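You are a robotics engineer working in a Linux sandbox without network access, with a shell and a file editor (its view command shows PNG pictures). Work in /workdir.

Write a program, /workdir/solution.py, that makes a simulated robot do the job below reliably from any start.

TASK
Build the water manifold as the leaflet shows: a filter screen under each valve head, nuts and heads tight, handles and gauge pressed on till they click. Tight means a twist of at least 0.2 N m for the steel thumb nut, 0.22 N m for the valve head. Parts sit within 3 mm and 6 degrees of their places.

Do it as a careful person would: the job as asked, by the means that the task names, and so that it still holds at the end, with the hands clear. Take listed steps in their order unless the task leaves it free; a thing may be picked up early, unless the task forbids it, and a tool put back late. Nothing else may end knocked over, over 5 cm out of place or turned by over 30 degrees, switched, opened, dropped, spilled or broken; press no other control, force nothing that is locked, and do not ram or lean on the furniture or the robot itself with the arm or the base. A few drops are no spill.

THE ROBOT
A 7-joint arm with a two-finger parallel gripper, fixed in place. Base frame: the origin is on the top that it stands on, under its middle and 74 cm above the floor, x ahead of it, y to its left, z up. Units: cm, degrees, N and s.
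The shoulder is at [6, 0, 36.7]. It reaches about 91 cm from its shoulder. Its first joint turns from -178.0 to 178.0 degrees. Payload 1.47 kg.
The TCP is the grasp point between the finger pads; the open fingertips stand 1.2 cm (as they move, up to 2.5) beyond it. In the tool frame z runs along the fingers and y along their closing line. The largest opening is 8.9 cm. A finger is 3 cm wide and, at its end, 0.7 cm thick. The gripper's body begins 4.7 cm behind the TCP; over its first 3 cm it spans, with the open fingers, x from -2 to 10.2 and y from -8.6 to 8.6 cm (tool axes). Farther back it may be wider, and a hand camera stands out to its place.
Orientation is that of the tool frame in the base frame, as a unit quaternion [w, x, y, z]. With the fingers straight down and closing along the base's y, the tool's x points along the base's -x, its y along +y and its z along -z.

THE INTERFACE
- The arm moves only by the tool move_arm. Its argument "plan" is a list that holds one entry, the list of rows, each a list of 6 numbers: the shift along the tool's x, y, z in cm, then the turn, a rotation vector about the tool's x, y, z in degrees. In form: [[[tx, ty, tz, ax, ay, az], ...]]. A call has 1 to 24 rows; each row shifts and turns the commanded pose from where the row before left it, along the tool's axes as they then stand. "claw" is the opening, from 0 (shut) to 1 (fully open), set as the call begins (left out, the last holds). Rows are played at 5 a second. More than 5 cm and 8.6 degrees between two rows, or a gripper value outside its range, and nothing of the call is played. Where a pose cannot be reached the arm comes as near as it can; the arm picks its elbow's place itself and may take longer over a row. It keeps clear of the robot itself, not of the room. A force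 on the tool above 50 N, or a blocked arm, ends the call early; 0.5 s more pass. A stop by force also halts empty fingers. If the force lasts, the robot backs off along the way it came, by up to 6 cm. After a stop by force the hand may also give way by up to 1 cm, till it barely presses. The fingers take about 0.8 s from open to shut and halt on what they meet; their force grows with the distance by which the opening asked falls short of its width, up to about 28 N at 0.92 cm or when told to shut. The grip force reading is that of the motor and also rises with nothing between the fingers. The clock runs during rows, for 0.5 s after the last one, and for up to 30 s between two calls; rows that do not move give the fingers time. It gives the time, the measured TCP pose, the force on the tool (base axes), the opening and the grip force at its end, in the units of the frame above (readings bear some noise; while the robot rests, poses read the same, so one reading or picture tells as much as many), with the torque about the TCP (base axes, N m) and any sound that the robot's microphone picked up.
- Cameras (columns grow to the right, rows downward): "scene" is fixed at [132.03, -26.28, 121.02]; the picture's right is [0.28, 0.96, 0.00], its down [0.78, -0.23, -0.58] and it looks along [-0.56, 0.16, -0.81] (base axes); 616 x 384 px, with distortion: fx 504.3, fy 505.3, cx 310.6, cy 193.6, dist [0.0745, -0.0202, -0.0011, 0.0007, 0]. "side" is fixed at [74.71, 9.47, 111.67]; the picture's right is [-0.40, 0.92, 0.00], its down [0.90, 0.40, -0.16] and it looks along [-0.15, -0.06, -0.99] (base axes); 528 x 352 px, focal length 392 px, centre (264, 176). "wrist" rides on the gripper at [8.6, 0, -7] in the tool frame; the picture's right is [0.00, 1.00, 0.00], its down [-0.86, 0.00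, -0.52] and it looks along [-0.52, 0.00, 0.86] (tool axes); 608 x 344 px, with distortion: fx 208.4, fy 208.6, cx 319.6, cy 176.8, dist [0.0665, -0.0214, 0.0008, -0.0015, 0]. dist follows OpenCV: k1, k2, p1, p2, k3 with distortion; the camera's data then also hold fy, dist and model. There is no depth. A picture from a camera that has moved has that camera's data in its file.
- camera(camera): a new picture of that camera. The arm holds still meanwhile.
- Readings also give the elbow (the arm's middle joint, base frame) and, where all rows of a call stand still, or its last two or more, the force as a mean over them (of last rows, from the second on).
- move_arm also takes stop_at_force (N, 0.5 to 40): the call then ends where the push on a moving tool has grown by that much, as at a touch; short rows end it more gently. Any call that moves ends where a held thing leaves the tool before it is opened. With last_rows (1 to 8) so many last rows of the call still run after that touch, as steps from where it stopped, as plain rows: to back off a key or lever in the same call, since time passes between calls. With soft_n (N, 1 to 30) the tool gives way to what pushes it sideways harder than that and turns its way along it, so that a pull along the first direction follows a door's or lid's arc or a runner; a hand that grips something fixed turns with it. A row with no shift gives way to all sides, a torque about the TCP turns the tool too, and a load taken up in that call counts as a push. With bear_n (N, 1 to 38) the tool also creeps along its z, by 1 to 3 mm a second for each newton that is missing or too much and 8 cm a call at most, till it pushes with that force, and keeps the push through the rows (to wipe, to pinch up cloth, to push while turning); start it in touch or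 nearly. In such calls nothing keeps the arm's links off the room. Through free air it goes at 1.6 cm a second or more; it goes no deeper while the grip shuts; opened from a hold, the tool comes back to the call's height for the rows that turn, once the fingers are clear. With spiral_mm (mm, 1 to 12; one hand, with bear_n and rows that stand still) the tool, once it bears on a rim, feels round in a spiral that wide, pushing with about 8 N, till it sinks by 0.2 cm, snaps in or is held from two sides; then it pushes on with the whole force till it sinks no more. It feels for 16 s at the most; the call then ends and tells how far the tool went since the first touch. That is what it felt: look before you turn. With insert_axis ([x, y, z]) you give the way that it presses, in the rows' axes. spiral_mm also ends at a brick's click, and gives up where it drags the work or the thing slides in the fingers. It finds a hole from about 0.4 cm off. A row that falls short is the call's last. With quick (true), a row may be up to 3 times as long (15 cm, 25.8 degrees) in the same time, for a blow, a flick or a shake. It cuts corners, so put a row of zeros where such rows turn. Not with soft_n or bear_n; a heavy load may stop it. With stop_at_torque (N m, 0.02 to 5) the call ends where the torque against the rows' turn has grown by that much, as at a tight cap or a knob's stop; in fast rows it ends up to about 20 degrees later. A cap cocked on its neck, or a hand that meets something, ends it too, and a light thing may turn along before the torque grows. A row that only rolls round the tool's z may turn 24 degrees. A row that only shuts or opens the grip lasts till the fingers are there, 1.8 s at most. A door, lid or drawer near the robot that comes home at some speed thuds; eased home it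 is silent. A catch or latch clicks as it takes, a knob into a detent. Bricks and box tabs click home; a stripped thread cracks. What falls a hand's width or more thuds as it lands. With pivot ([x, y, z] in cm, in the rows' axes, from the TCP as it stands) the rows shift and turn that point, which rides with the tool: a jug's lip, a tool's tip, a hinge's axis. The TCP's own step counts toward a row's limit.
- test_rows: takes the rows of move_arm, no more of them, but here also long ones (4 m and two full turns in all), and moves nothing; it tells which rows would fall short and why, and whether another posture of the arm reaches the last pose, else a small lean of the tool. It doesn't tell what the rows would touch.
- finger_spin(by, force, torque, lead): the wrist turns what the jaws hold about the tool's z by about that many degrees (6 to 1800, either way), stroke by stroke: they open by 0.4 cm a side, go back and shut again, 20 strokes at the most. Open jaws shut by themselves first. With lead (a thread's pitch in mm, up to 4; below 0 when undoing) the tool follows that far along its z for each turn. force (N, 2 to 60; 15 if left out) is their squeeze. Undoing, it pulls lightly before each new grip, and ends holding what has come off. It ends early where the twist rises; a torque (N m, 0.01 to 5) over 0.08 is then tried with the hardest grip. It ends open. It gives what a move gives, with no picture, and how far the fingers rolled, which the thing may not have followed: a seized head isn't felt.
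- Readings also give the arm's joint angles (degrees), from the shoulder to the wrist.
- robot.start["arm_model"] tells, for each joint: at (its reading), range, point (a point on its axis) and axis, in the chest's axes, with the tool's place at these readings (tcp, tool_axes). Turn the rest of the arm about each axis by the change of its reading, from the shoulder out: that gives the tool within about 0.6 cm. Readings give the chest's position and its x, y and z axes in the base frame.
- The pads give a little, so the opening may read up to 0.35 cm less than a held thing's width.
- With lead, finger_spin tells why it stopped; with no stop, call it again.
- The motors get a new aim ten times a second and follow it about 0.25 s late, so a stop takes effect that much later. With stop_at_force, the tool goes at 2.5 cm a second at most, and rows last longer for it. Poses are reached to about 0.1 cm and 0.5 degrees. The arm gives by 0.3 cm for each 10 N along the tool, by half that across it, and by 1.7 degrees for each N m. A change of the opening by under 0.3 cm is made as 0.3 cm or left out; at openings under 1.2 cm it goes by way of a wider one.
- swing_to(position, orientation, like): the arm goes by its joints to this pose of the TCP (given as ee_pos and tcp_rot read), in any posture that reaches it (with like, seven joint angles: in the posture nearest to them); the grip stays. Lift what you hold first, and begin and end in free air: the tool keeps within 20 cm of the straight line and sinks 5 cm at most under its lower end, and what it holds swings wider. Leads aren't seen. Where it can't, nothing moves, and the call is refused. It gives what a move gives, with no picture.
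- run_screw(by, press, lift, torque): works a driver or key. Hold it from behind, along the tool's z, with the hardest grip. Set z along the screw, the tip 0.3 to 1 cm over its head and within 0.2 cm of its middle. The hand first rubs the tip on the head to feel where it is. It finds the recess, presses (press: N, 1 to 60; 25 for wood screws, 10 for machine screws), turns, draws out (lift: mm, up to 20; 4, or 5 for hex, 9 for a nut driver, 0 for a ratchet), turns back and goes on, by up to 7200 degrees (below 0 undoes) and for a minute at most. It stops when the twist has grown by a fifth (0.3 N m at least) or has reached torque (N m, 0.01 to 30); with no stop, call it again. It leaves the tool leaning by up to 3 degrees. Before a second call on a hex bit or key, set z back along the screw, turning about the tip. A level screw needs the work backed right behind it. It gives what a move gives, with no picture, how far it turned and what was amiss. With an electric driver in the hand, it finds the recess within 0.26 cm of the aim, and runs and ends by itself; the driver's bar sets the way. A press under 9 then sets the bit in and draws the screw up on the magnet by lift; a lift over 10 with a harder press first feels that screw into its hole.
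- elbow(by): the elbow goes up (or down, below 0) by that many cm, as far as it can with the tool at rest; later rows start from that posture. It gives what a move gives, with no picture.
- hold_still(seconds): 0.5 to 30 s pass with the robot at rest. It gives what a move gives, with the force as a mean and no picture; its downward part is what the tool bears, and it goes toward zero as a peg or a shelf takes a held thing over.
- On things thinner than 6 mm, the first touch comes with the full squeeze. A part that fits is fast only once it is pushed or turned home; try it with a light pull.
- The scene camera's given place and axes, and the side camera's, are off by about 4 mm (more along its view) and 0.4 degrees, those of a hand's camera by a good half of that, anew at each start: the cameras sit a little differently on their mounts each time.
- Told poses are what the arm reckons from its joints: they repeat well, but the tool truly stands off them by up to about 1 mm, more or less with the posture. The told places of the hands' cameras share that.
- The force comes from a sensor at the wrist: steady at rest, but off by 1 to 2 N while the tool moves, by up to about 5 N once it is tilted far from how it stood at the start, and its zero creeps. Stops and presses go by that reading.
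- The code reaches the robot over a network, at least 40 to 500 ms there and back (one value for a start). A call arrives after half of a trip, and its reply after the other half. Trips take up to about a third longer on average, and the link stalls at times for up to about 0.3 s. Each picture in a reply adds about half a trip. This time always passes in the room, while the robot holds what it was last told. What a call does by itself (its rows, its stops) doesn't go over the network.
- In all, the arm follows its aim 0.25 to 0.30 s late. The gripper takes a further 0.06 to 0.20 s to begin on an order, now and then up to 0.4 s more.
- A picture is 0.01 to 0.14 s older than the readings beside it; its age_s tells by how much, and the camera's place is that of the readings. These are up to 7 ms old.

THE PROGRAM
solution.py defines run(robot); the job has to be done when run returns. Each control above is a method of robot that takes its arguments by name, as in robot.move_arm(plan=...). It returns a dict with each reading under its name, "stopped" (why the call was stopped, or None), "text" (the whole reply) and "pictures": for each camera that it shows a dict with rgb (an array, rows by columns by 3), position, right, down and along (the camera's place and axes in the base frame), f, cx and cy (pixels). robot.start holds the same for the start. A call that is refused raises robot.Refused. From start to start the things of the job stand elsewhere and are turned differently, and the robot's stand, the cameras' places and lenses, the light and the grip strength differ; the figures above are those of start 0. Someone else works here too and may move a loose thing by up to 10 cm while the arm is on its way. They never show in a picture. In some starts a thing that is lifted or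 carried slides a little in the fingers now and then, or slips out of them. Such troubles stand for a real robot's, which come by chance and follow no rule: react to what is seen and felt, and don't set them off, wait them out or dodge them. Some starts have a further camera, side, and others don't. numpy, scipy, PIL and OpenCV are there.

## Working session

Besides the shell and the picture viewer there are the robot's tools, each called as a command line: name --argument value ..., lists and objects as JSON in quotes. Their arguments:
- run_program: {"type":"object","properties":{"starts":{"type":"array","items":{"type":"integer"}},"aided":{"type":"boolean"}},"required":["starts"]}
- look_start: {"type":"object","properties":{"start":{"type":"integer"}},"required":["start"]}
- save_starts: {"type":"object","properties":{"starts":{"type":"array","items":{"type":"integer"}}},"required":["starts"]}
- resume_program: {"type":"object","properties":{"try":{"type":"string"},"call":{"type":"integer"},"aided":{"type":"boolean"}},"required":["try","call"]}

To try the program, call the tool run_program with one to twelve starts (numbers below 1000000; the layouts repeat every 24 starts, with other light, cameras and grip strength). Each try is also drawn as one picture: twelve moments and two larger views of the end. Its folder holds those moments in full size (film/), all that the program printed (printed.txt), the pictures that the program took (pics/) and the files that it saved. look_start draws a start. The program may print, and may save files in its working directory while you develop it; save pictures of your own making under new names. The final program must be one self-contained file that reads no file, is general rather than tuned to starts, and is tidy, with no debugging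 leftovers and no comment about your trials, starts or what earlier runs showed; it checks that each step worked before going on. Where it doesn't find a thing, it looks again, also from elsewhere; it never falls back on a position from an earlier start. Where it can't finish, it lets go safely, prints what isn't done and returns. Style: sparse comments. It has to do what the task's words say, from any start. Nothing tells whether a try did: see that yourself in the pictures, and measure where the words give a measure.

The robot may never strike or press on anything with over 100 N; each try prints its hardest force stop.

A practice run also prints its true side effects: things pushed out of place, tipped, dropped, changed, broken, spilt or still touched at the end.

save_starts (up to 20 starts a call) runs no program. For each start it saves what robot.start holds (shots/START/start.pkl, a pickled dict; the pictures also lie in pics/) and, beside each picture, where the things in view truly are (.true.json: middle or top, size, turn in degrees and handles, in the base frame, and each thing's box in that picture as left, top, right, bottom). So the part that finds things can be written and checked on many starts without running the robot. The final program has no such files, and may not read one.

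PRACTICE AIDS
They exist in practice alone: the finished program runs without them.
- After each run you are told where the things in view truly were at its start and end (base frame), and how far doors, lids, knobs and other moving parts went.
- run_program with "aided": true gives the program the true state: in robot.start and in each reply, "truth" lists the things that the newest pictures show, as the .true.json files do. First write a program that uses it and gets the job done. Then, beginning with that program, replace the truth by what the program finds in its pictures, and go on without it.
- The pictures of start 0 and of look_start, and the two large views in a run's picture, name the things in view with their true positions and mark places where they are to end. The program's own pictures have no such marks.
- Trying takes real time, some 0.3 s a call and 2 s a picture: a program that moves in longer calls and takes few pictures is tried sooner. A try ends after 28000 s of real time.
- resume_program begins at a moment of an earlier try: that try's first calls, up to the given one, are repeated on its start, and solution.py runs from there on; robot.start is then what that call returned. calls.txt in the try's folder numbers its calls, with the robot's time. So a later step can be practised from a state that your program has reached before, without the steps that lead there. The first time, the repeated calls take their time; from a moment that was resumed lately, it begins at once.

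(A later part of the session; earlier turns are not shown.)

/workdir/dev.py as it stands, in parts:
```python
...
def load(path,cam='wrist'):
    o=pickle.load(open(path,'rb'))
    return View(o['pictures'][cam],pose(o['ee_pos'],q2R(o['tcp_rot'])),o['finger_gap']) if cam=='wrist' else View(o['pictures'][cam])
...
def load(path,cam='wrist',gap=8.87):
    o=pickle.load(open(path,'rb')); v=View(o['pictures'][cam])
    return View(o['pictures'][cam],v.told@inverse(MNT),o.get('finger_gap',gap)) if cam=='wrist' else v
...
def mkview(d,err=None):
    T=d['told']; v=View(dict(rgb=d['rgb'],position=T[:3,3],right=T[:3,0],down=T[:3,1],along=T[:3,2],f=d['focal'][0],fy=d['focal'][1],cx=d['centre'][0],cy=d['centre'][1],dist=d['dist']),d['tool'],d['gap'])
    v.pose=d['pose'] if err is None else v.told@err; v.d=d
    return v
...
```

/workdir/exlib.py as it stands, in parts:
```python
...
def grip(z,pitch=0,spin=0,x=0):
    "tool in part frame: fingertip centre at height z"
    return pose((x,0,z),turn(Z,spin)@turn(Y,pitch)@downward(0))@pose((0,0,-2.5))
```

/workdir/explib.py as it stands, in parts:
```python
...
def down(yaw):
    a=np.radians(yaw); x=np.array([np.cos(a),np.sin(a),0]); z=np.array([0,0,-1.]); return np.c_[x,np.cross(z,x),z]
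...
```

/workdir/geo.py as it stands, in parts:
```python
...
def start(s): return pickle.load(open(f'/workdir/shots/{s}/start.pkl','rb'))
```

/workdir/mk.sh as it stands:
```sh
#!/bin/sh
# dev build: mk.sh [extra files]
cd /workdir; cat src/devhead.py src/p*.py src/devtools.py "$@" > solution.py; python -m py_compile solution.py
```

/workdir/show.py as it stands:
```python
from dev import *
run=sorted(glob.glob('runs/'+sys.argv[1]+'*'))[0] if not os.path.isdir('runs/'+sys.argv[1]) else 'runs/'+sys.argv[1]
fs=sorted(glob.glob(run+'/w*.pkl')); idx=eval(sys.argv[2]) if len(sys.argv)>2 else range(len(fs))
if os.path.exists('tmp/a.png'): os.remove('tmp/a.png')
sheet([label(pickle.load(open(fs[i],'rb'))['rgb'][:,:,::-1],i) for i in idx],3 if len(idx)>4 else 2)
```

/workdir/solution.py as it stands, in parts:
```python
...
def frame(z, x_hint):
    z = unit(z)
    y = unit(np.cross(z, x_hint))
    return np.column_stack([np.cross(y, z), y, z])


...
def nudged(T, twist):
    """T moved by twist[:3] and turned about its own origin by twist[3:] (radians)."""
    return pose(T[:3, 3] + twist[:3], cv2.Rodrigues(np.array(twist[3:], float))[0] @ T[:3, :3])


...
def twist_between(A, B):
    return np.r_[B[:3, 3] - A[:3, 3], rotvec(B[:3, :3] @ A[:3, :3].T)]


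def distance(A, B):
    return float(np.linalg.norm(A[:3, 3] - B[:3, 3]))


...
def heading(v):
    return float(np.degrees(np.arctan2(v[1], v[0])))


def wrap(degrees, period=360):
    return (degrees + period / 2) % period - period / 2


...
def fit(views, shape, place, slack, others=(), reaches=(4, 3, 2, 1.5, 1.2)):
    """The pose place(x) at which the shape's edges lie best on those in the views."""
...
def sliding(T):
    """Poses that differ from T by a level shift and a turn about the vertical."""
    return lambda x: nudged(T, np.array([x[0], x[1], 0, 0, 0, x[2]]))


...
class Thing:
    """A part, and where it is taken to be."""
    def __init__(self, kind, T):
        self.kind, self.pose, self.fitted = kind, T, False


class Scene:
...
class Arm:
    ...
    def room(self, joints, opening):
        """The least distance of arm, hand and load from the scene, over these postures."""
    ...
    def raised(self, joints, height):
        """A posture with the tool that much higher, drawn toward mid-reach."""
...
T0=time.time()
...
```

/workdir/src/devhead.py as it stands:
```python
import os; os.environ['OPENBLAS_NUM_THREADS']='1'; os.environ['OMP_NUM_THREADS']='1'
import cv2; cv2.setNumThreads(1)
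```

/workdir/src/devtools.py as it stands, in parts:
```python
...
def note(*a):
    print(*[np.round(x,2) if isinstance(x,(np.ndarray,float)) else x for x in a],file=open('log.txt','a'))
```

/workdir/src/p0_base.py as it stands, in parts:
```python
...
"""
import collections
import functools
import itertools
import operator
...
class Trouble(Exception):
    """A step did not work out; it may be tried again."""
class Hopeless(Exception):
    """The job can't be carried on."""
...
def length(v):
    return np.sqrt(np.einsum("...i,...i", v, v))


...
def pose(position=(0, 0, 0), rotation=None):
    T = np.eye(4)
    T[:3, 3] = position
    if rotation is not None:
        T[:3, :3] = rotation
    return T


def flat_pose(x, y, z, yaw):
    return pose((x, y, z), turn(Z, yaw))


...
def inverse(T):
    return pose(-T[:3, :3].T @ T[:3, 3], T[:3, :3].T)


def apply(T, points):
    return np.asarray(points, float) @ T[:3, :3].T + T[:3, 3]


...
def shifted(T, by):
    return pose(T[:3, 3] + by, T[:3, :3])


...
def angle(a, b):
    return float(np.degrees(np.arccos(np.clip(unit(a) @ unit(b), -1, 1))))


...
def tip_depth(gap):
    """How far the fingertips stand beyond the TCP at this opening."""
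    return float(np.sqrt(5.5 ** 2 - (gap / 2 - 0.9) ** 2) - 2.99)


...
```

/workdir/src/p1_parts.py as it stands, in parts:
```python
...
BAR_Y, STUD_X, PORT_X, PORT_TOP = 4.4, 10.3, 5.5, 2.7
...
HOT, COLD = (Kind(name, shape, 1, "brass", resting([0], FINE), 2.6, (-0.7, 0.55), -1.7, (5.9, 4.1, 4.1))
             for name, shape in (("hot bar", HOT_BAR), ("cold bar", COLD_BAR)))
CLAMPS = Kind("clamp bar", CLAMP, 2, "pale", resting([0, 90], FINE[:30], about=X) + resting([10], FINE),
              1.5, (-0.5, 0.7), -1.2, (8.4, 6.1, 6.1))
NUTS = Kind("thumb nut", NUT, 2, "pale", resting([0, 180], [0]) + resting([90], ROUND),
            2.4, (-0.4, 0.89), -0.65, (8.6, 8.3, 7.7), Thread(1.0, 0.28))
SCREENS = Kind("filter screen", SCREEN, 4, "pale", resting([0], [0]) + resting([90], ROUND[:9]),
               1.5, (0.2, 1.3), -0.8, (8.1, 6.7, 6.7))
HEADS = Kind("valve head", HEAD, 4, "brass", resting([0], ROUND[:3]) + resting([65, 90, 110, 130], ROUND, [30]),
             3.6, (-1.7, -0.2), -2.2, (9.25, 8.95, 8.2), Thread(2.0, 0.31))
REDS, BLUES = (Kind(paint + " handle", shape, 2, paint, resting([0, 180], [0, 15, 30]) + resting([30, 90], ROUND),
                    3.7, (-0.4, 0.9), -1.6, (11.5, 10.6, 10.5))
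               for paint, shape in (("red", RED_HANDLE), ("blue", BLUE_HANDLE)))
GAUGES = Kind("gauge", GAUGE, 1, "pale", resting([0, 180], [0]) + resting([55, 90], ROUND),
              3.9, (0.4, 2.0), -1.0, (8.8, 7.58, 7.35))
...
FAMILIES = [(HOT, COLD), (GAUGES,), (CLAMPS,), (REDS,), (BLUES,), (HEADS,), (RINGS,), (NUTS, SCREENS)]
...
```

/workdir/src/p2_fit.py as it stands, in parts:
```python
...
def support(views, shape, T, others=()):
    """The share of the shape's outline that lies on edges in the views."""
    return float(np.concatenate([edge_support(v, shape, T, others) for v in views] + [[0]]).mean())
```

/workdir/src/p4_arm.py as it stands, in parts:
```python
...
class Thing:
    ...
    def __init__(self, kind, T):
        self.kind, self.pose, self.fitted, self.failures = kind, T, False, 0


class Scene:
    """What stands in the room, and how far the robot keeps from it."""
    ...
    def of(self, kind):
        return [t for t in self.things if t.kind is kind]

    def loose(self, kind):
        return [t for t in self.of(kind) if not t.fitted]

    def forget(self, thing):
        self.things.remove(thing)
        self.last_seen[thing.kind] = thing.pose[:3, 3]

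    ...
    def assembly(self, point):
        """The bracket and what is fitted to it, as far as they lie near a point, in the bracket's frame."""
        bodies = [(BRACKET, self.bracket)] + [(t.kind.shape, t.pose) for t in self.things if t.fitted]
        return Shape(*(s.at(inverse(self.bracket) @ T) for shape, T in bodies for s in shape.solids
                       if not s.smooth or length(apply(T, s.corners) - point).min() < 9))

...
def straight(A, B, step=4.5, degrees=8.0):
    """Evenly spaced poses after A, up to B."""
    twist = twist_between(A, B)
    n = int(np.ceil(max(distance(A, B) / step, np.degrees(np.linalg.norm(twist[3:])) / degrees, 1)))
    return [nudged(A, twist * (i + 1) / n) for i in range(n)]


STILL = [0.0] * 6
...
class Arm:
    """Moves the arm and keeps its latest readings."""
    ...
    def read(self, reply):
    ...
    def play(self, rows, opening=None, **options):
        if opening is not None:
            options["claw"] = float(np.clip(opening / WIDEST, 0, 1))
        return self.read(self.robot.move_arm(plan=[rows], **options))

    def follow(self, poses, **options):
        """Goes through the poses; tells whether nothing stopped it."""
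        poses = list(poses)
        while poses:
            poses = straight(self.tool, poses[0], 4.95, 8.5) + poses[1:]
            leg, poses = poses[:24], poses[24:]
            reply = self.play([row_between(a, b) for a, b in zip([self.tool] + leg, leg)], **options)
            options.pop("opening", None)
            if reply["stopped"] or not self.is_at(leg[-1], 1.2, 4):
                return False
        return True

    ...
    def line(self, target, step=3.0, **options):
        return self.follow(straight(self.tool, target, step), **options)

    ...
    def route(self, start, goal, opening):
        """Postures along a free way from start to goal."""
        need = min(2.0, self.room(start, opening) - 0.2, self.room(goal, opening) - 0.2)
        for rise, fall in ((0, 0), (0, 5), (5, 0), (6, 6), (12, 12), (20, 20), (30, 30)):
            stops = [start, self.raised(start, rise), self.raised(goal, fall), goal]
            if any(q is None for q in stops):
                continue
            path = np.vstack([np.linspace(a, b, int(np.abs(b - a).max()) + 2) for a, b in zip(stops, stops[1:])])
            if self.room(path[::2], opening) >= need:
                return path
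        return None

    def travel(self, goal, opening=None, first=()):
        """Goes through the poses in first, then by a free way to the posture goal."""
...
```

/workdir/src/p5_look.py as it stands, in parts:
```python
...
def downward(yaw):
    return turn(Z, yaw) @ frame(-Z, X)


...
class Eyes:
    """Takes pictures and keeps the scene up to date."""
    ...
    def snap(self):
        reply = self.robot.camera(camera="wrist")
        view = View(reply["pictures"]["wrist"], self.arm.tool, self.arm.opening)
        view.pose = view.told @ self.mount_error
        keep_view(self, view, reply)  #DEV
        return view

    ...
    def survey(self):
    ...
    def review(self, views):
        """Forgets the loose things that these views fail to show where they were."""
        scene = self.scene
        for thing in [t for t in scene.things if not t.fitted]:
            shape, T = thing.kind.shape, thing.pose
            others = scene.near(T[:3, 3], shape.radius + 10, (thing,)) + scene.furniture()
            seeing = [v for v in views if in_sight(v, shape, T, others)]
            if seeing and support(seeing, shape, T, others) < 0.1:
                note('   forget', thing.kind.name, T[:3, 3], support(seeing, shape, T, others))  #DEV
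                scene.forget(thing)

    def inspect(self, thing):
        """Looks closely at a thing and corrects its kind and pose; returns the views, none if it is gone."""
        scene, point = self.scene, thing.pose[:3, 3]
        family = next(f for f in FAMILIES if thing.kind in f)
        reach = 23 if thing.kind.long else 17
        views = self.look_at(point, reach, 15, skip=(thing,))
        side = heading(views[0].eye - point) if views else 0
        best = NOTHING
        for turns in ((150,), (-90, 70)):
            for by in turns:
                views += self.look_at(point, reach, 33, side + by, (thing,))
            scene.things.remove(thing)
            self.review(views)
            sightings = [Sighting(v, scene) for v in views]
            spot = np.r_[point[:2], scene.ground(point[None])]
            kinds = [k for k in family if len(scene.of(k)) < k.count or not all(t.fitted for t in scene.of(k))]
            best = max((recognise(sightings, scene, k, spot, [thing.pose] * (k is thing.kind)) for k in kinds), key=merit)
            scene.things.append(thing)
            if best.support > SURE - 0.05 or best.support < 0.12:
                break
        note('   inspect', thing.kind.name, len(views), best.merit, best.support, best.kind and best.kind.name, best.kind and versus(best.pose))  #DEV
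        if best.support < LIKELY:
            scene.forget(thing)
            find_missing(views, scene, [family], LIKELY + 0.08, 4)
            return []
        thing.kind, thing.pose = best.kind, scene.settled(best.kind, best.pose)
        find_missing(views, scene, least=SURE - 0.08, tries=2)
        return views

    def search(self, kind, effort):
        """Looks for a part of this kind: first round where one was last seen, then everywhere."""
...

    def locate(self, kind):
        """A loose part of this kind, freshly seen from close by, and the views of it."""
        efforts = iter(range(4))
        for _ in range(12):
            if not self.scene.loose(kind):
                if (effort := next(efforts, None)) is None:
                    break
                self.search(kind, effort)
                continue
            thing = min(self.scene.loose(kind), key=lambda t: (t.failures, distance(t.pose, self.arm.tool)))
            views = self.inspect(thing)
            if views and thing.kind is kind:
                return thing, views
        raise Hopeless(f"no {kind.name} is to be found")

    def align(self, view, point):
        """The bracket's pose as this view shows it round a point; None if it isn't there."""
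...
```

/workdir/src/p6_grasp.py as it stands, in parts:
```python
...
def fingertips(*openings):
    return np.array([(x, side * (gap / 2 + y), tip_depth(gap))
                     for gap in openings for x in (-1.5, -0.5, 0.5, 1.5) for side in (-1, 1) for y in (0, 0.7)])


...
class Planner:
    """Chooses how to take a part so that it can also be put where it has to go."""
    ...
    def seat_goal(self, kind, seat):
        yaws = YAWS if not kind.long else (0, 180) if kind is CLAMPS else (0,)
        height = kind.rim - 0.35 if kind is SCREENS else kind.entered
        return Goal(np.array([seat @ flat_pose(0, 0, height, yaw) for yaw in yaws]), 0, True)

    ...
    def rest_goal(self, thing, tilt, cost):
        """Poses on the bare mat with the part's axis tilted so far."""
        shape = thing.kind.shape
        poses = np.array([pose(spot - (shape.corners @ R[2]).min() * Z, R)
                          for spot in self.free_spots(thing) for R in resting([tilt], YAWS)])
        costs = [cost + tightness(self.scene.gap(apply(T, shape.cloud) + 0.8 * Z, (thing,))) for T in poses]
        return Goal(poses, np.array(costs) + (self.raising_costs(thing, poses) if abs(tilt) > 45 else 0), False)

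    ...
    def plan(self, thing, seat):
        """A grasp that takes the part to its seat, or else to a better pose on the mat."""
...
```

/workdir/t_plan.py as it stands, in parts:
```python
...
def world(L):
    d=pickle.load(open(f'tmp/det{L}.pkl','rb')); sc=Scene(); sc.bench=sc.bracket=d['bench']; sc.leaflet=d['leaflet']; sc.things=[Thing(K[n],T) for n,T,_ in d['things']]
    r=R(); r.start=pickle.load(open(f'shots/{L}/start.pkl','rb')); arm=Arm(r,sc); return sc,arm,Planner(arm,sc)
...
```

```bash
cd /workdir && cat > src/p7_job.py <<'EOF'


# ---------------------------------------------------------------- handling the parts

class Hands:
    """Takes parts up, puts them in place and fastens them."""

    def __init__(self, robot, scene, arm, eyes, planner):
        self.robot, self.scene, self.arm, self.eyes, self.planner = robot, scene, arm, eyes, planner

    def check_hold(self):
        arm = self.arm
        if arm.load and arm.opening < arm.load[0].kind.width / 2:
            thing, hold = arm.load
            thing.pose, arm.load = arm.tool @ hold, None
            self.scene.forget(thing)
            raise Trouble(f"the {thing.kind.name} slipped out of the fingers")

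    def go(self, joints, opening=None):
        arrived = self.arm.travel(joints, opening)
        self.check_hold()
        if not arrived:
            raise Trouble("the arm didn't get to its place")

    def rise(self, height):
        self.arm.line(shifted(self.arm.tool, height * Z), 1.5)
        self.check_hold()

    def lower(self, tool, slowly, beyond, force):
        """Goes down to a pose and beyond it, till something is in the way; tells how far above the pose it ends."""
        arm = self.arm
        for _ in range(4):
            before = arm.tool[2, 3] - tool[2, 3]
            above, near = shifted(tool, before * Z), shifted(tool, min(slowly, before) * Z)
            way = straight(arm.tool, above) + straight(above, near, 1.5) + straight(near, shifted(tool, -beyond * Z), 0.15)
            through = arm.follow(way, stop_at_force=force)
            self.check_hold()
            short = arm.tool[2, 3] - tool[2, 3]
            say('lower', arm, short, (arm.tool - tool)[:2, 3])  #DEV
            if through or short < 0.2 or short > before - 0.15:
                break
        return short

    def take(self, thing, grasp):
        arm, kind = self.arm, thing.kind
        self.go(grasp.joints, grasp.opening)
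        T = self.eyes.recheck(thing)
        tool, thing.pose = T @ inverse(thing.pose) @ grasp.tool, T
        if self.lower(tool, 0.45, 0, 5) > 0.35:
            raise Trouble(f"the fingers don't get round the {kind.name}")
        if arm.reply["stopped"]:
            self.rise(tip_depth(kind.width) - tip_depth(arm.opening))
        arm.grip(0)
        say('shut', arm)  #DEV
        if not -0.65 < arm.opening - kind.width < 0.5:
            arm.grip(grasp.opening)
            raise Trouble(f"the {kind.name} doesn't sit well in the jaws")
        arm.load = thing, shifted(grasp.hold, (inverse(arm.tool) @ tool)[:3, 3] * (1, 0, 1))
        self.rise(ABOVE)
        say('lifted', arm)  #DEV
        self.eyes.measure_hold(self.eyes.snap())

    def carry(self, goal):
        """Brings the load above one of the goal's poses; returns that pose and a view from there."""
        placing = self.planner.placing(*self.arm.load, goal, self.arm.joints)
        if placing is None:
            raise Trouble("the part can't be put there as it is held")
        self.go(placing.joints)
        say('carried', self.arm)  #DEV
        view = self.eyes.snap()
        self.eyes.measure_hold(view)
        return placing.pose, view

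    def release(self):
        arm = self.arm
        thing, hold = arm.load
        thing.pose, arm.load = arm.tool @ hold, None
        arm.grip(thing.kind.width + 1.4)
        say('released', arm)  #DEV
        self.rise(ABOVE)

    def set_down(self, goal):
        T = self.carry(goal)[0]
        thing, hold = self.arm.load
        if self.lower(T @ inverse(hold), 0.6, 0.4, 3) > 0.8:
            raise Trouble("something lies where the part was to be put down")
        self.release()

    def insert(self, seat):
        """Puts the load into its seat, given in the bracket's frame, and lets go of it."""
        arm, scene = self.arm, self.scene
        kind = arm.load[0].kind
        for attempt in range(4):
            T, view = self.carry(self.planner.seat_goal(kind, scene.bracket @ seat))
            seen = self.eyes.align(view, T[:3, 3])
            if seen is None:
                self.eyes.refind_bracket()
            elif self.enter(seen @ inverse(scene.bracket) @ T, attempt > 0):
                return self.release()
            else:
                self.rise(3)
        raise Trouble(f"the {kind.name} doesn't go into its seat")

    def enter(self, T, feel):
        arm = self.arm
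        thing, hold = arm.load
        kind, tool = thing.kind, T @ inverse(hold)
        depth = kind.rim - (T[2, 3] - self.scene.bracket[2, 3])
        beyond = 0.4
        if kind is SCREENS:
            beyond = np.clip(apply(tool, fingertips(kind.width))[:, 2].min() - 7.05, 0, 0.8)
        short = self.lower(tool, depth + 0.5, beyond, 8 if kind in (HOT, COLD) else 3)
        if short > depth + 0.5:
            return False
        if (feel if kind.thread else short > min(depth / 2, 0.35)):
            arm.play([STILL] * 5, bear_n=6, spiral_mm=4, insert_axis=(-arm.tool[2, :3]).tolist())
            self.check_hold()
            short = arm.tool[2, 3] - tool[2, 3]
            say('spiral', arm, short, (arm.tool - tool)[:2, 3])  #DEV
        return self.start_thread() if kind.thread else short < min(depth / 2, 0.35)

    def start_thread(self):
        """Turns the load onto its thread; tells whether it then resists a light pull."""
        arm = self.arm
        thing, hold = arm.load
        arm.play([STILL] * 4, bear_n=5)
        say('bear', arm)  #DEV
        axis = pose((arm.tool @ hold)[:3, 3])
        turns = [axis @ flat_pose(0, 0, 0, -a) @ inverse(axis) @ arm.tool for a in np.linspace(0, 180, 23)[1:]]
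        arm.follow(turns, bear_n=4, stop_at_torque=0.15)
        self.check_hold()
        say('turned', arm)  #DEV
        thing.turned, height = 180, arm.tool[2, 3]
        arm.line(shifted(arm.tool, 0.9 * Z), 0.08, stop_at_force=6)
        self.check_hold()
        say('pulled', arm, arm.tool[2, 3] - height)  #DEV
        return arm.tool[2, 3] < height + 0.4

    def hover(self, thing, opening):
        """Goes above a seated part, the fingers straight down."""
        kind = thing.kind
        hold = inverse(pose((0, 0, kind.band[0] + tip_depth(kind.width)), downward(0)))
        goal = Goal(np.array([flat_pose(*thing.pose[:3, 3], yaw) for yaw in YAWS]), 0, False)
        placing = self.planner.placing(thing, hold, goal, self.arm.joints)
        if placing is None:
            raise Trouble(f"the hand has no room over the {kind.name}")
        self.go(placing.joints, opening)
        return (placing.pose @ inverse(hold))[:3, :3]

    def tighten(self, thing, seat):
        arm, kind = self.arm, thing.kind
        rotation = self.hover(thing, kind.width + 1.4)
        centre = self.eyes.confirm(thing, seat)[:3, 3]
        if self.lower(pose(centre + (kind.band[0] + tip_depth(kind.width)) * Z, rotation), 0.3, 0, 5) > 0.3:
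            raise Trouble(f"the fingers don't get round the {kind.name}")
        whole = 3600 * (kind.entered - kind.home) / kind.thread.lead
        for _ in range(6):
            reply = arm.read(self.robot.finger_spin(by=720, lead=kind.thread.lead, torque=kind.thread.torque))
            say('spin', arm)  #DEV
            thing.turned += reply["fingers rolled"]
            if reply["stopped"] or thing.turned > 1.3 * whole:
                break
        arm.grip(kind.width + 1.4)
        self.rise(ABOVE)
        if "torque asked for" not in (reply["stopped"] or "") or thing.turned < 0.6 * whole:
            raise Trouble(f"the {kind.name} didn't run down its thread and come tight")

    def press(self, thing, seat, clicks):
        """Pushes on the part's rim with the fingertips, harder and harder, till it clicks."""
        arm, kind = self.arm, thing.kind
        opening = 2.6 if kind is GAUGES else 1.6
        rotation = self.hover(thing, opening)
        centre = self.eyes.confirm(thing, seat)[:3, 3]
        self.lower(pose(centre + (kind.band[1] + tip_depth(opening)) * Z, rotation), 0.6, 0.6, 3)
        rest = arm.force[2]
        for _ in range(12):
            missing = 44 - (arm.force[2] - rest)
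            if arm.clicks > clicks or missing < 2:
                break
            arm.play([[0, 0, min(0.1, missing / 80), 0, 0, 0]] * 2 + [STILL] * 2)
            say('press', arm)  #DEV
        self.rise(3.5)
        if arm.clicks == clicks:
            raise Trouble(f"the {kind.name} didn't click")

    def recover(self):
        """Gets the hand empty and clear of everything."""
        arm = self.arm
        for tilt in (0, 90, -90, 0, 180):
            with contextlib.suppress(Trouble):
                self.rise(np.clip(16 - arm.tool[2, 3], 0, 4 if arm.load else 8))
                if not arm.load:
                    return
                self.set_down(self.planner.rest_goal(arm.load[0], tilt, 0))
        raise Hopeless("the part in the hand can't be put down")


# ---------------------------------------------------------------- the job

PORTS = [(x, y) for y in (BAR_Y, -BAR_Y) for x in (PORT_X, -PORT_X)]
STEPS = ([(HOT, 0, BAR_Y), (COLD, 0, -BAR_Y)]
         + [(kind, x, 0) for kind in (CLAMPS, NUTS) for x in (STUD_X, -STUD_X)]
         + [(kind, x, y) for kind in (SCREENS, HEADS) for x, y in PORTS]
         + [(REDS if y > 0 else BLUES, x, y) for x, y in PORTS]
         + [(GAUGES, 0, -BAR_Y)])


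class Job:
    def __init__(self, robot):
        self.scene = Scene()
        self.arm = Arm(robot, self.scene)
        self.eyes = Eyes(robot, self.arm, self.scene)
        self.planner = Planner(self.arm, self.scene)
        self.hands = Hands(robot, self.scene, self.arm, self.eyes, self.planner)

    def seat(self, kind, x, y):
        """A seat in the bracket's frame; ports go with their bar as it lies."""
        if y and not kind.long:
            bar, = self.scene.of(HOT if y > 0 else COLD)
            x, y, _ = apply(inverse(self.scene.bracket) @ bar.pose, (x, 0, PORT_TOP))
        return flat_pose(x, y, 0, 90 * (kind is CLAMPS))

    def mount(self, kind, seat):
        scene, hands, clicks = self.scene, self.hands, self.arm.clicks
        for _ in range(10):
            thing = self.eyes.locate(kind, apply(scene.bracket @ seat, kind.entered * Z))
            try:
                if not sits(kind, inverse(scene.bracket @ seat) @ thing.pose):
                    grasp = self.planner.plan(thing, scene.bracket @ seat)
                    note('  plan', grasp.cost, 'final' if grasp.goal.final else angle(grasp.goal.poses[0][:3, 2], Z), 'tilt', angle(grasp.tool[:3, 2], -Z), 'open', grasp.opening, 'at', apply(inverse(scene.bracket), thing.pose[:3, 3]), angle(thing.pose[:3, 2], Z))  #DEV
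                    hands.take(thing, grasp)
                    if not grasp.goal.final:
                        hands.set_down(grasp.goal)
                        continue
                    hands.insert(seat)
                if kind.thread:
                    hands.tighten(thing, seat)
                elif kind in (REDS, BLUES, GAUGES):
                    hands.press(thing, seat, clicks)
                thing.pose[2, 3] = kind.home
                self.eyes.confirm(thing, seat)
                thing.fitted = True
                return
            except Trouble as trouble:
                print(f"{trouble}; trying again")
                say('TROUBLE ' + str(trouble), self.arm)  #DEV
                thing.failures += 1
                hands.recover()
        raise Hopeless(f"the {kind.name} can't be fitted")


def run(robot):
    job, steps = Job(robot), list(STEPS)
    try:
        if not resumed(job, steps):  #DEV
            job.eyes.survey()
        while steps:
            kind, x, y = steps[0]
            checkpoint(job, steps)  #DEV
            job.mount(kind, job.seat(kind, x, y))
            del steps[0]
    except (Trouble, Hopeless) as reason:
        print(f"Stopped: {reason}. Not done: {', '.join(kind.name for kind, _, _ in steps)}.")
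    job.arm.line(shifted(job.arm.tool, 12 * Z))
    say('END %d left' % len(steps), job.arm)  #DEV
EOF
python - <<'EOF'
import re
p='src/p0_base.py'; s=open(p).read(); s=s.replace("import collections\n","import collections\nimport contextlib\n"); open(p,'w').write(s)
p='src/p4_arm.py'; s=open(p).read()
s=s.replace("""        self.kind, self.pose, self.fitted, self.failures = kind, T, False, 0
""","""        self.kind, self.pose, self.fitted = kind, T, False
        self.failures = self.turned = 0
""")
s=s.replace("""    def follow(self, poses""","""    def grip(self, opening):
        self.play([STILL] * 3, opening)

    def follow(self, poses""")
open(p,'w').write(s)
EOF
head -5 runs/010_start0/calls.txt; grep -n "spin" runs/010_start0/log.txt | head -2 | cut -c1-400; ls runs/010_start0; cat runs/014_start0/printed.txt | head -30
```

```text
1 5.5 s move_arm
2 7.8 s move_arm
3 9.6 s swing_to
4 11.0 s move_arm
5 12.6 s move_arm
49:spin t 218.1 B [10.23  0.04 10.03] F [0.0, 0.0, 0.0] M [0.02, -0.03, 0.0] gap 3.56 0.0 None ['mean force: [-0.14, -0.17, -0.08]', 'fingers rolled: 720.0', 'strokes: 6']
56:spin t 266.9 B [10.24  0.09  9.85] F [-0.2, -0.1, 0.1] M [0.02, -0.04, 0.01] gap 3.56 0.1 None ['mean force: [-0.17, 0.01, 0.05]', 'fingers rolled: 720.0', 'strokes: 6']
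calls.txt
film
film.png
log.txt
pics
printed.txt
solution.py
w000.pkl
w001.pkl
w002.pkl
w003.pkl
w004.pkl
w005.pkl
w006.pkl
w007.pkl
w008.pkl
w009.pkl
w010.pkl
w011.pkl
```

```bash
cd /workdir && python - <<'EOF'
p='src/p5_look.py'; s=open(p).read()
i=s.index("    def locate(self, kind):")
s=s[:i]+'''    def locate(self, kind, seat):
        """A loose part of this kind, freshly seen from close by; one that lies at the seat comes first."""
        efforts = iter(range(4))
        for _ in range(12):
            if not self.scene.loose(kind):
                if (effort := next(efforts, None)) is None:
                    break
                self.search(kind, effort)
                continue
            thing = min(self.scene.loose(kind),
                        key=lambda t: (length(t.pose[:3, 3] - seat) > 3.5, t.failures, distance(t.pose, self.arm.tool)))
            if self.inspect(thing) and thing.kind is kind:
                return thing
        raise Hopeless(f"no {kind.name} is to be found")

    def recheck(self, thing):
        """The thing's pose as seen from here, if it is still in its place."""
        view, shape = self.snap(), thing.kind.shape
        others = self.scene.near(thing.pose[:3, 3], shape.radius + 8, (thing,))
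        slack = [0.3, 0.3, 0.02 if thing.kind.long else 1e-4]
        T = fit([view], shape, sliding(thing.pose), slack, others)
        note('   recheck', twist_between(thing.pose, T)[:3], support([view], shape, T, others), versus(T))  #DEV
        if support([view], shape, T, others) < LIKELY:
            raise Trouble(f"the {thing.kind.name} isn't where it was")
        return T

    def measure_hold(self, view):
        """Corrects the load's pose in the fingers where the view shows that it has slid."""
        arm = self.arm
        thing, hold = arm.load
        shape = thing.kind.shape

        def slid(start):
            return lambda x: arm.tool @ nudged(hold, np.array([x[0] + start[0], 0, x[1] + start[1], 0, x[2] + start[2], 0]))

        starts = [(0, 0, 0)] + [(x, z, 0) for x in (-0.5, 0, 0.5) for z in (-0.5, 0, 0.5) if x or z] + [(0, 0, a) for a in (-0.2, -0.1, 0.1, 0.2)]
        fits = [fit([view], shape, slid(start), [0.4, 0.4, 0.15]) for start in starts]
        supports = [support([view], shape, T) for T in fits]
        best = fits[int(np.argmax(np.array(supports) + 0.05 * (np.arange(len(fits)) == 0)))]
        expected = support([view], shape, arm.tool @ hold)
        slip = twist_between(hold, inverse(arm.tool) @ best)
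        adopt = max(supports) > max(expected + 0.1, 0.3)
        note('   hold', adopt, 'slip', slip[[0, 2]], np.degrees(slip[4]), 'sup', expected, supports[0], max(supports), 'true', versus(arm.tool @ hold, arm.tool))  #DEV
        if adopt:
            arm.load = thing, inverse(arm.tool) @ best

    def align(self, view, point, others):
        """The bracket's pose as this view shows it round a point; None if it isn't there."""
        scene = self.scene
        shape = scene.assembly(point)
        T = fit([view], shape, functools.partial(nudged, scene.bracket), [0.3, 0.3, 0.1, 1e-4, 1e-4, 0.004], others)
        note('   align', twist_between(scene.bracket, T)[:3], support([view], shape, T, others))  #DEV
        return T if support([view], shape, T, others) > 0.25 else None

    def refind_bracket(self):
        raise Trouble("the bracket isn't where it was")

    def confirm(self, thing, seat):
        """Checks in a picture that a part sits in its seat; returns its pose as seen from here."""
        scene, kind, view = self.scene, thing.kind, self.snap()
        place = seat @ pose(np.clip(thing.pose[2, 3], kind.home, kind.entered) * Z)
        seen = self.align(view, thing.pose[:3, 3], [(kind.shape, scene.bracket @ place)])
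        if seen is None:
            raise Trouble("the bracket isn't where it was")
        others = scene.near(thing.pose[:3, 3], kind.shape.radius + 8, (thing,))
        fits = [fit([view], kind.shape, sliding(seen @ place @ flat_pose(0, 0, 0, yaw)), [0.3, 0.3, 0.2], others)
                for yaw in ((0, 20, 40) if kind is HEADS else (0,))]
        share, T = max(((support([view], kind.shape, T, others), T) for T in fits), key=lambda pair: pair[0])
        note('   confirm', share, (inverse(seen @ seat) @ T)[:3, 3], heading((inverse(seen @ seat) @ T)[:3, 0]), versus(T))  #DEV
        if share < 0.25 or not sits(kind, inverse(seen @ seat) @ T):
            raise Trouble(f"the {kind.name} doesn't sit in its place")
        thing.pose = scene.bracket @ inverse(seen) @ T
        return T


def sits(kind, T):
    """Whether a pose, taken in its seat's frame, is that of a seated part."""
    upright = abs(T[2, 2]) if kind in (CLAMPS, SCREENS) else T[2, 2]
    askew = wrap(heading(T[:3, 0]), 180 if kind is CLAMPS else 360) if kind.long else 0
    return (length(T[:2, 3]) < 0.3 and kind.home - 0.3 < T[2, 3] < kind.entered + 0.3
            and upright > np.cos(np.radians(6)) and abs(askew) < 5)
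'''
s=s.replace("""        for thing in [t for t in scene.things if not t.fitted]:
""","""        for thing in [t for t in scene.things if not t.fitted]:
""")
s=s.replace('''"""Looks closely at a thing and corrects its kind and pose; returns the views, none if it is gone."""''','''"""Looks closely at a thing and corrects its kind and pose; tells whether it is there."""''')
s=s.replace("""LIKELY + 0.08, 4)
            return []""","""LIKELY + 0.08, 4)
            return False""")
s=s.replace("""tries=2)
        return views""","""tries=2)
        return True""")
open(p,'w').write(s)
p='src/p7_job.py'; s=open(p).read()
s=s.replace("seen = self.eyes.align(view, T[:3, 3])","seen = self.eyes.align(view, T[:3, 3], [(kind.shape, arm.tool @ arm.load[1])])")
s=s.replace("""def run(robot):
""","""def run(robot):
    robot = Counting(robot)  #DEV
""")
s=s.replace("""        if not resumed(job, steps):  #DEV
            job.eyes.survey()
""","""        resumed(job, steps)  #DEV
        job.eyes.survey()
""")
open(p,'w').write(s)
EOF
cat > src/devtools.py <<'EOF'

import pickle, time, glob, resource
VIEWS=[]; TRUTH=[]; T0=time.time(); JOB=[None]
np.set_printoptions(suppress=True,linewidth=200)
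class Counting:
    def __init__(s,robot):
        s.robot,s.n,s.Refused,s.start,s.ck=robot,0,robot.Refused,robot.start,None
        if 'arm_model' not in robot.start:
            r=robot.hold_still(seconds=.5)
            cks=[pickle.load(open(f,'rb')) for f in glob.glob('/workdir/runs/*/ck*.pkl')]
            s.ck=min(cks,key=lambda c:abs(c['t']-r['t'])/100+length(c['pos']-r['ee_pos']))
            s.start={**s.ck['start'],**r}; s.n=s.ck['call']+1
    def __getattr__(s,name):
        def call(**k):
            s.n+=1; return getattr(s.robot,name)(**k)
        return call
def checkpoint(job,steps):
    sc,r=job.scene,job.arm.robot; i=len(STEPS)-len(steps)
    note('== step',i,steps[0][0].name,steps[0][1:],'call',r.n,'t',job.arm.reply['t'],'wall',round(time.time()-T0),'cpu',round(time.process_time()),'mem',resource.getrusage(0).ru_maxrss//1000,'things',len(sc.things))
    pickle.dump(dict(t=job.arm.reply['t'],pos=job.arm.tool[:3,3],call=r.n,step=i,start={k:v for k,v in r.start.items() if k!='pictures'},err=job.eyes.mount_error,bench=sc.bench,bracket=sc.bracket,leaflet=sc.leaflet,things=[(t.kind.name,t.pose,t.fitted) for t in sc.things]),open('ck%02d.pkl'%i,'wb'))
def resumed(job,steps):
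    JOB[0]=job; c=job.arm.robot.ck
    if c is None: return
    K={k.name:k for f in FAMILIES for k in f}; sc=job.scene
    sc.bench,sc.bracket,sc.leaflet,job.eyes.mount_error=c['bench'],c['bracket'],c['leaflet'],c['err']
    for n,T,f in c['things']: sc.things.append(Thing(K[n],T)); sc.things[-1].fitted=f
    del steps[:c['step']]; job.eyes.survey=lambda:None
def keep_view(eyes,view,reply):
    TRUTH[:]=reply.get('truth') or []; sc=eyes.scene; load=eyes.arm.load
    d=dict(truth=reply.get('truth'),png=cv2.imencode('.png',view.rgb)[1],told=view.told,pose=view.pose,tool=view.tool,gap=eyes.arm.opening,joints=eyes.arm.joints,t=eyes.arm.reply['t'],focal=view.focal,centre=view.centre,dist=view.dist,bench=sc.bench,bracket=sc.bracket,leaflet=sc.leaflet,
      things=[(t.kind.name,t.pose,t.fitted) for t in sc.things],load=(sc.things.index(load[0]),load[1]) if load else None)
    pickle.dump(d,open('w%03d.pkl'%len(VIEWS),'wb')); VIEWS.append(0)
def versus(T,frame=None):
    if not TRUTH: return ''
    t=min(TRUTH,key=lambda t:length(t['centre']-T[:3,3])); d=t['centre']-T[:3,3]
    if length(d)>3: return '?'
    return '%s %s tilt %s/%.0f'%(t['name'][-6:],np.round(d if frame is None else d@frame[:3,:3],2),t['tilt'],angle(T[:3,2],Z))
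def note(*a):
    print('%3d'%(len(VIEWS)-1),*[np.round(x,2) if isinstance(x,(np.ndarray,float)) else x for x in a],file=open('log.txt','a'))
def say(tag,arm,*more):
    r=arm.reply; B=arm.scene.bracket
    note('    '+tag,*more,'t',r['t'],'B',apply(inverse(B),r['ee_pos']) if B is not None else '','F',r['force'],'gap',r['finger_gap'],(r['stopped'] or '').split(';')[0].replace('the force on the tool changed by as much as was asked','touch'),*['%s: %s'%(k,r[k]) for k in r if k in('heard','fingers rolled') or 'first touch' in k])
EOF
sed -i "s/v=View(dict(rgb=d\['rgb'\]/v=View(dict(rgb=d['rgb'] if 'rgb' in d else cv2.imdecode(d['png'],1)/" dev.py
sed -i "s/pickle.load(open(fs\[i\],'rb'))\['rgb'\]/mkview(pickle.load(open(fs[i],'rb'))).rgb/" show.py
./mk.sh && python -m pyflakes solution.py 2>&1 | head; df -h /workdir | tail -1; du -sh runs
python - <<'EOF'
from t_plan import *
for L in (18,22):
    sc,arm,pl=world(L); a,b=pickle.load(open(f'tmp/nr{L}.pkl','rb')); print(a.round(),b.round(),arm.room(a,3.6),arm.room(b,3.6),[ (h,arm.raised(a,h) is not None) for h in (5,12,20,30)])
EOF
```

```text
python3.13: No module named pyflakes
/dev/vda        252G  2.2G   80G   3% /
598M	runs
[ -7.   7.  -0. 162. -77.  39. -19.] [ -79.   58.    0.   78.   51.   75. -137.] 2.515396409072699 0.9875609258117248 [(5, True), (12, True), (20, True), (30, True)]
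[ 31.  17.  -0. 144. -11.  48.  -7.] [ 45.  41.   0. 147. -13. -56.  -3.] 3.2515860791662856 5.34552384149114 [(5, True), (12, True), (20, True), (30, True)]
```

```bash
cd /workdir && python - <<'EOF'
p='src/p4_arm.py'; s=open(p).read()
s=s.replace("""        for rise, fall in ((0, 0), (0, 5), (5, 0), (6, 6), (12, 12), (20, 20), (30, 30)):
            stops = [start, self.raised(start, rise), self.raised(goal, fall), goal]
""","""        middle = (start + goal) / 2
        lifts = ((0, 0), (0, 5), (5, 0), (6, 6), (12, 12), (20, 20), (30, 30))
        detours = [[]] + [[np.r_[middle[0], 10, 0, 105, q[4:6], middle[6]]] for q in (middle, np.r_[[0] * 5, 65])]
        for detour, (rise, fall) in itertools.product(detours, lifts):
            stops = [start, self.raised(start, rise), *detour, self.raised(goal, fall), goal]
""")
open(p,'w').write(s)
EOF
python - <<'EOF'
from t_plan import *
for L in (18,22):
    sc,arm,pl=world(L); a,b=pickle.load(open(f'tmp/nr{L}.pkl','rb')); r=arm.route(a,b,3.6); print(None if r is None else len(r))
EOF
./mk.sh
```

```text
143
140
```

run_program --starts '[0,3,6,10]' --aided true

```text
start 0: the program ran to its end; ended at 1694 s after 531 calls; force stops 0; side effects: none; picture: runs/017_start0/film.png
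truly, at the start (base frame, cm): manifold bracket middle [51.0, -10.1, 4.5], turned 135.0 degrees; hot water bar middle [64.4, -37.9, 3.4], turned 135.0 degrees; cold water bar middle [70.1, -32.3, 3.4], turned 135.0 degrees; clamp bar middle [78.7, -30.5, 1.9], turned -135.0 degrees; clamp bar middle [81.7, -24.3, 1.9], turned 62.0 degrees; filter screen middle [68.4, -5.1, 2.5], turned 107.0 degrees; filter screen middle [33.1, -10.2, 2.5], turned 77.0 degrees; filter screen middle [40.5, 23.6, 2.5], turned -116.0 degrees; filter screen middle [28.2, 23.0, 2.5], turned -136.0 degrees; steel thumb nut middle [73.0, -9.8, 2.1], turned -165.0 degrees; steel thumb nut middle [66.4, -0.9, 2.1], turned -151.0 degrees; valve head middle [43.9, 15.5, 2.8], turned -11.0 degrees; valve head middle [40.6, 8.7, 2.8], turned 6.0 degrees; valve head middle [37.0, 19.1, 2.8], turned 30.0 degrees; valve head middle [23.5, 27.6, 1.4], turned -138.0 degrees; red valve handle middle [33.9, -1.4, 2.1], turned -55.0 degrees
truly, at the end (base frame, cm): manifold bracket middle [51.0, -10.1, 4.5], turned 134.0 degrees; hot water bar middle [47.8, -13.1, 4.6], turned 134.0 degrees; cold water bar middle [54.2, -7.0, 4.6], turned 134.0 degrees; clamp bar middle [57.8, -17.8, 6.1], turned 134.0 degrees; clamp bar middle [43.5, -3.0, 6.1], turned -45.0 degrees; filter screen middle [51.2, -17.4, 6.7], turned 121.0 degrees; filter screen middle [50.0, -3.5, 6.7], turned -57.0 degrees; filter screen middle [57.7, -11.4, 6.7], turned 67.0 degrees; steel thumb nut middle [43.4, -3.1, 7.7], turned -121.0 degrees; steel thumb nut middle [57.8, -17.8, 7.7], turned 118.0 degrees; valve head middle [43.6, -9.6, 8.2], turned 18.0 degrees; valve head middle [51.3, -17.4, 8.2], turned -171.0 degrees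; valve head middle [50.0, -3.5, 8.2], turned -90.0 degrees; valve head middle [57.7, -11.3, 8.2], turned -88.0 degrees; red valve handle middle [43.6, -9.6, 10.5], turned -121.0 degrees; red valve handle middle [51.3, -17.4, 10.5], turned 102.0 degrees
the valve head isn't where it was; trying again

start 3: the program ran to its end; ended at 1779 s after 535 calls; force stops 0; side effects: none; picture: runs/017_start3/film.png
truly, at the start (base frame, cm): manifold bracket middle [54.8, -0.9, 4.5], turned 132.0 degrees; hot water bar middle [67.1, -29.2, 3.4], turned 132.0 degrees; cold water bar middle [73.0, -23.8, 3.4], turned 132.0 degrees; clamp bar middle [81.7, -22.4, 1.9], turned -138.0 degrees; clamp bar middle [85.4, -19.0, 1.9], turned -138.0 degrees; filter screen middle [67.5, 5.6, 2.5], turned -178.0 degrees; filter screen middle [38.7, -4.2, 2.5], turned 23.0 degrees; filter screen middle [53.5, 26.5, 2.5], turned -119.0 degrees; filter screen middle [27.3, 34.1, 0.7], turned -138.0 degrees; steel thumb nut middle [70.8, 1.7, 2.1], turned -95.0 degrees; steel thumb nut middle [87.9, -11.6, 2.1], turned 46.0 degrees; valve head middle [42.4, 28.9, 2.8], turned 7.0 degrees; valve head middle [35.8, 22.1, 2.8], turned 164.0 degrees; valve head middle [42.8, 40.8, 1.8], turned 123.0 degrees; valve head middle [26.1, 25.5, 2.8], turned -84.0 degrees; red valve handle middle [38.5, 9.4, 2.1], turned 94.0 degrees
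truly, at the end (base frame, cm): manifold bracket middle [54.8, -0.9, 4.5], turned 132.0 degrees; hot water bar middle [51.6, -3.8, 4.6], turned 132.0 degrees; cold water bar middle [58.2, 2.0, 4.6], turned 132.0 degrees; clamp bar middle [47.6, 6.4, 6.1], turned 132.0 degrees; clamp bar middle [61.3, -8.9, 6.1], turned 132.0 degrees; filter screen middle [61.5, -2.4, 6.7], turned 23.0 degrees; steel thumb nut middle [47.5, 6.4, 7.7], turned -173.0 degrees; steel thumb nut middle [61.4, -8.9, 7.7], turned 39.0 degrees; valve head middle [54.9, -8.2, 8.2], turned 88.0 degrees; valve head middle [47.5, -0.1, 8.2], turned 96.0 degrees; valve head middle [61.5, -2.4, 8.2], turned 147.0 degrees; valve head middle [54.1, 5.7, 8.2], turned -144.0 degrees; red valve handle middle [47.5, -0.1, 10.5], turned 58.0 degrees; red valve handle middle [27.0, 16.4, 2.1], turned 132.0 degrees; blue valve handle middle [31.4, 11.6, 2.1], turned 132.0 degrees; blue valve handle middle [22.1, 31.1, 0.9], turned 90.0 degrees
the clamp bar doesn't go into its seat; trying again
the valve head slipped out of the fingers; trying again
the arm didn't get to its place; trying again
Stopped: no red handle is to be found. Not done: red handle, blue handle, blue handle, gauge.

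start 6: the program ran to its end; ended at 1752 s after 535 calls; force stops 0; side effects: none; picture: runs/017_start6/film.png
truly, at the start (base frame, cm): manifold bracket middle [47.4, 6.6, 4.5], turned 140.0 degrees; hot water bar middle [63.4, -19.8, 3.4], turned 140.0 degrees; cold water bar middle [68.6, -13.7, 3.4], turned 140.0 degrees; clamp bar middle [77.0, -11.0, 1.9], turned -130.0 degrees; clamp bar middle [86.9, -7.7, 1.9], turned -106.0 degrees; filter screen middle [36.6, 35.7, 2.5], turned -86.0 degrees; filter screen middle [35.5, 1.3, 2.5], turned -125.0 degrees; filter screen middle [39.7, 33.0, 2.5], turned -89.0 degrees; filter screen middle [17.6, 44.2, 1.3], turned -59.0 degrees; steel thumb nut middle [62.7, 12.5, 2.1], turned -97.0 degrees; steel thumb nut middle [76.9, 3.6, 2.1], turned 61.0 degrees; valve head middle [42.4, -5.5, 2.8], turned -22.0 degrees; valve head middle [32.0, 36.9, 2.8], turned 110.0 degrees; valve head middle [27.4, 9.8, 2.8], turned -157.0 degrees; valve head middle [15.6, 30.6, 2.8], turned -176.0 degrees; red valve handle middle [16.5, 16.5, 2.1], turned -133.0 degrees
truly, at the end (base frame, cm): manifold bracket middle [47.4, 6.6, 4.5], turned 140.0 degrees; hot water bar middle [44.7, 3.3, 4.6], turned 140.0 degrees; cold water bar middle [50.4, 10.0, 4.6], turned 140.0 degrees; clamp bar middle [39.3, 12.9, 6.1], turned 140.0 degrees; clamp bar middle [55.0, -0.3, 6.1], turned 140.0 degrees; steel thumb nut middle [39.3, 12.9, 7.7], turned 174.0 degrees; steel thumb nut middle [55.0, -0.5, 7.7], turned -66.0 degrees; valve head middle [40.1, 6.4, 8.2], turned -82.0 degrees; valve head middle [45.8, 13.1, 8.2], turned 112.0 degrees; valve head middle [48.5, -0.7, 8.2], turned -24.0 degrees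; valve head middle [54.2, 6.0, 8.2], turned 156.0 degrees; red valve handle middle [48.5, -0.7, 10.5], turned -131.0 degrees; red valve handle middle [40.1, 6.4, 10.5], turned 124.0 degrees; blue valve handle middle [45.8, 13.1, 10.5], turned -71.0 degrees; blue valve handle middle [54.2, 6.0, 10.5], turned -86.0 degrees; pressure gauge middle [50.0, 9.6, 7.5], turned -177.0 degrees

start 10: the program ran to its end; ended at 1602 s after 515 calls; force stops 0; side effects: none; picture: runs/017_start10/film.png
truly, at the start (base frame, cm): manifold bracket middle [50.3, 14.7, 4.5], turned 142.0 degrees; hot water bar middle [67.1, -11.2, 3.4], turned 142.0 degrees; cold water bar middle [72.1, -4.9, 3.4], turned 142.0 degrees; clamp bar middle [82.9, -4.2, 1.9], turned -128.0 degrees; clamp bar middle [87.0, 4.7, 1.9], turned 101.0 degrees; filter screen middle [40.3, 7.3, 2.5], turned -148.0 degrees; filter screen middle [39.6, 45.2, 2.5], turned -113.0 degrees; filter screen middle [40.3, 40.5, 2.5], turned 36.0 degrees; filter screen middle [18.8, 28.6, 2.5], turned 41.0 degrees; steel thumb nut middle [73.1, 6.3, 2.1], turned -79.0 degrees; steel thumb nut middle [65.1, 22.7, 2.1], turned -94.0 degrees; valve head middle [37.1, 33.8, 2.8], turned -32.0 degrees; valve head middle [43.3, 35.7, 2.8], turned 133.0 degrees; valve head middle [28.4, 52.9, 2.8], turned 20.0 degrees; valve head middle [14.7, 44.2, 1.6], turned -52.0 degrees; red valve handle middle [30.2, 19.0, 2.1], turned 142.0 degrees
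truly, at the end (base frame, cm): manifold bracket middle [50.3, 14.7, 4.5], turned 142.0 degrees; hot water bar middle [47.7, 11.2, 4.6], turned 142.0 degrees; cold water bar middle [53.1, 18.2, 4.6], turned 142.0 degrees; clamp bar middle [58.1, 8.0, 6.1], turned 142.0 degrees; clamp bar middle [41.9, 20.6, 6.1], turned -38.0 degrees; filter screen middle [43.0, 14.2, 6.7], turned -120.0 degrees; filter screen middle [57.0, 14.4, 6.7], turned -132.0 degrees; filter screen middle [51.7, 7.4, 6.7], turned -52.0 degrees; filter screen middle [48.4, 21.1, 6.7], turned -37.0 degrees; steel thumb nut middle [41.9, 20.6, 7.7], turned -147.0 degrees; steel thumb nut middle [58.1, 7.9, 7.7], turned 158.0 degrees; valve head middle [51.7, 7.4, 8.2], turned -82.0 degrees; valve head middle [43.0, 14.2, 8.2], turned 54.0 degrees; valve head middle [48.4, 21.1, 8.2], turned 113.0 degrees; valve head middle [57.0, 14.4, 8.2], turned -142.0 degrees; red valve handle middle [43.0, 14.2, 10.5], turned 96.0 degrees
```

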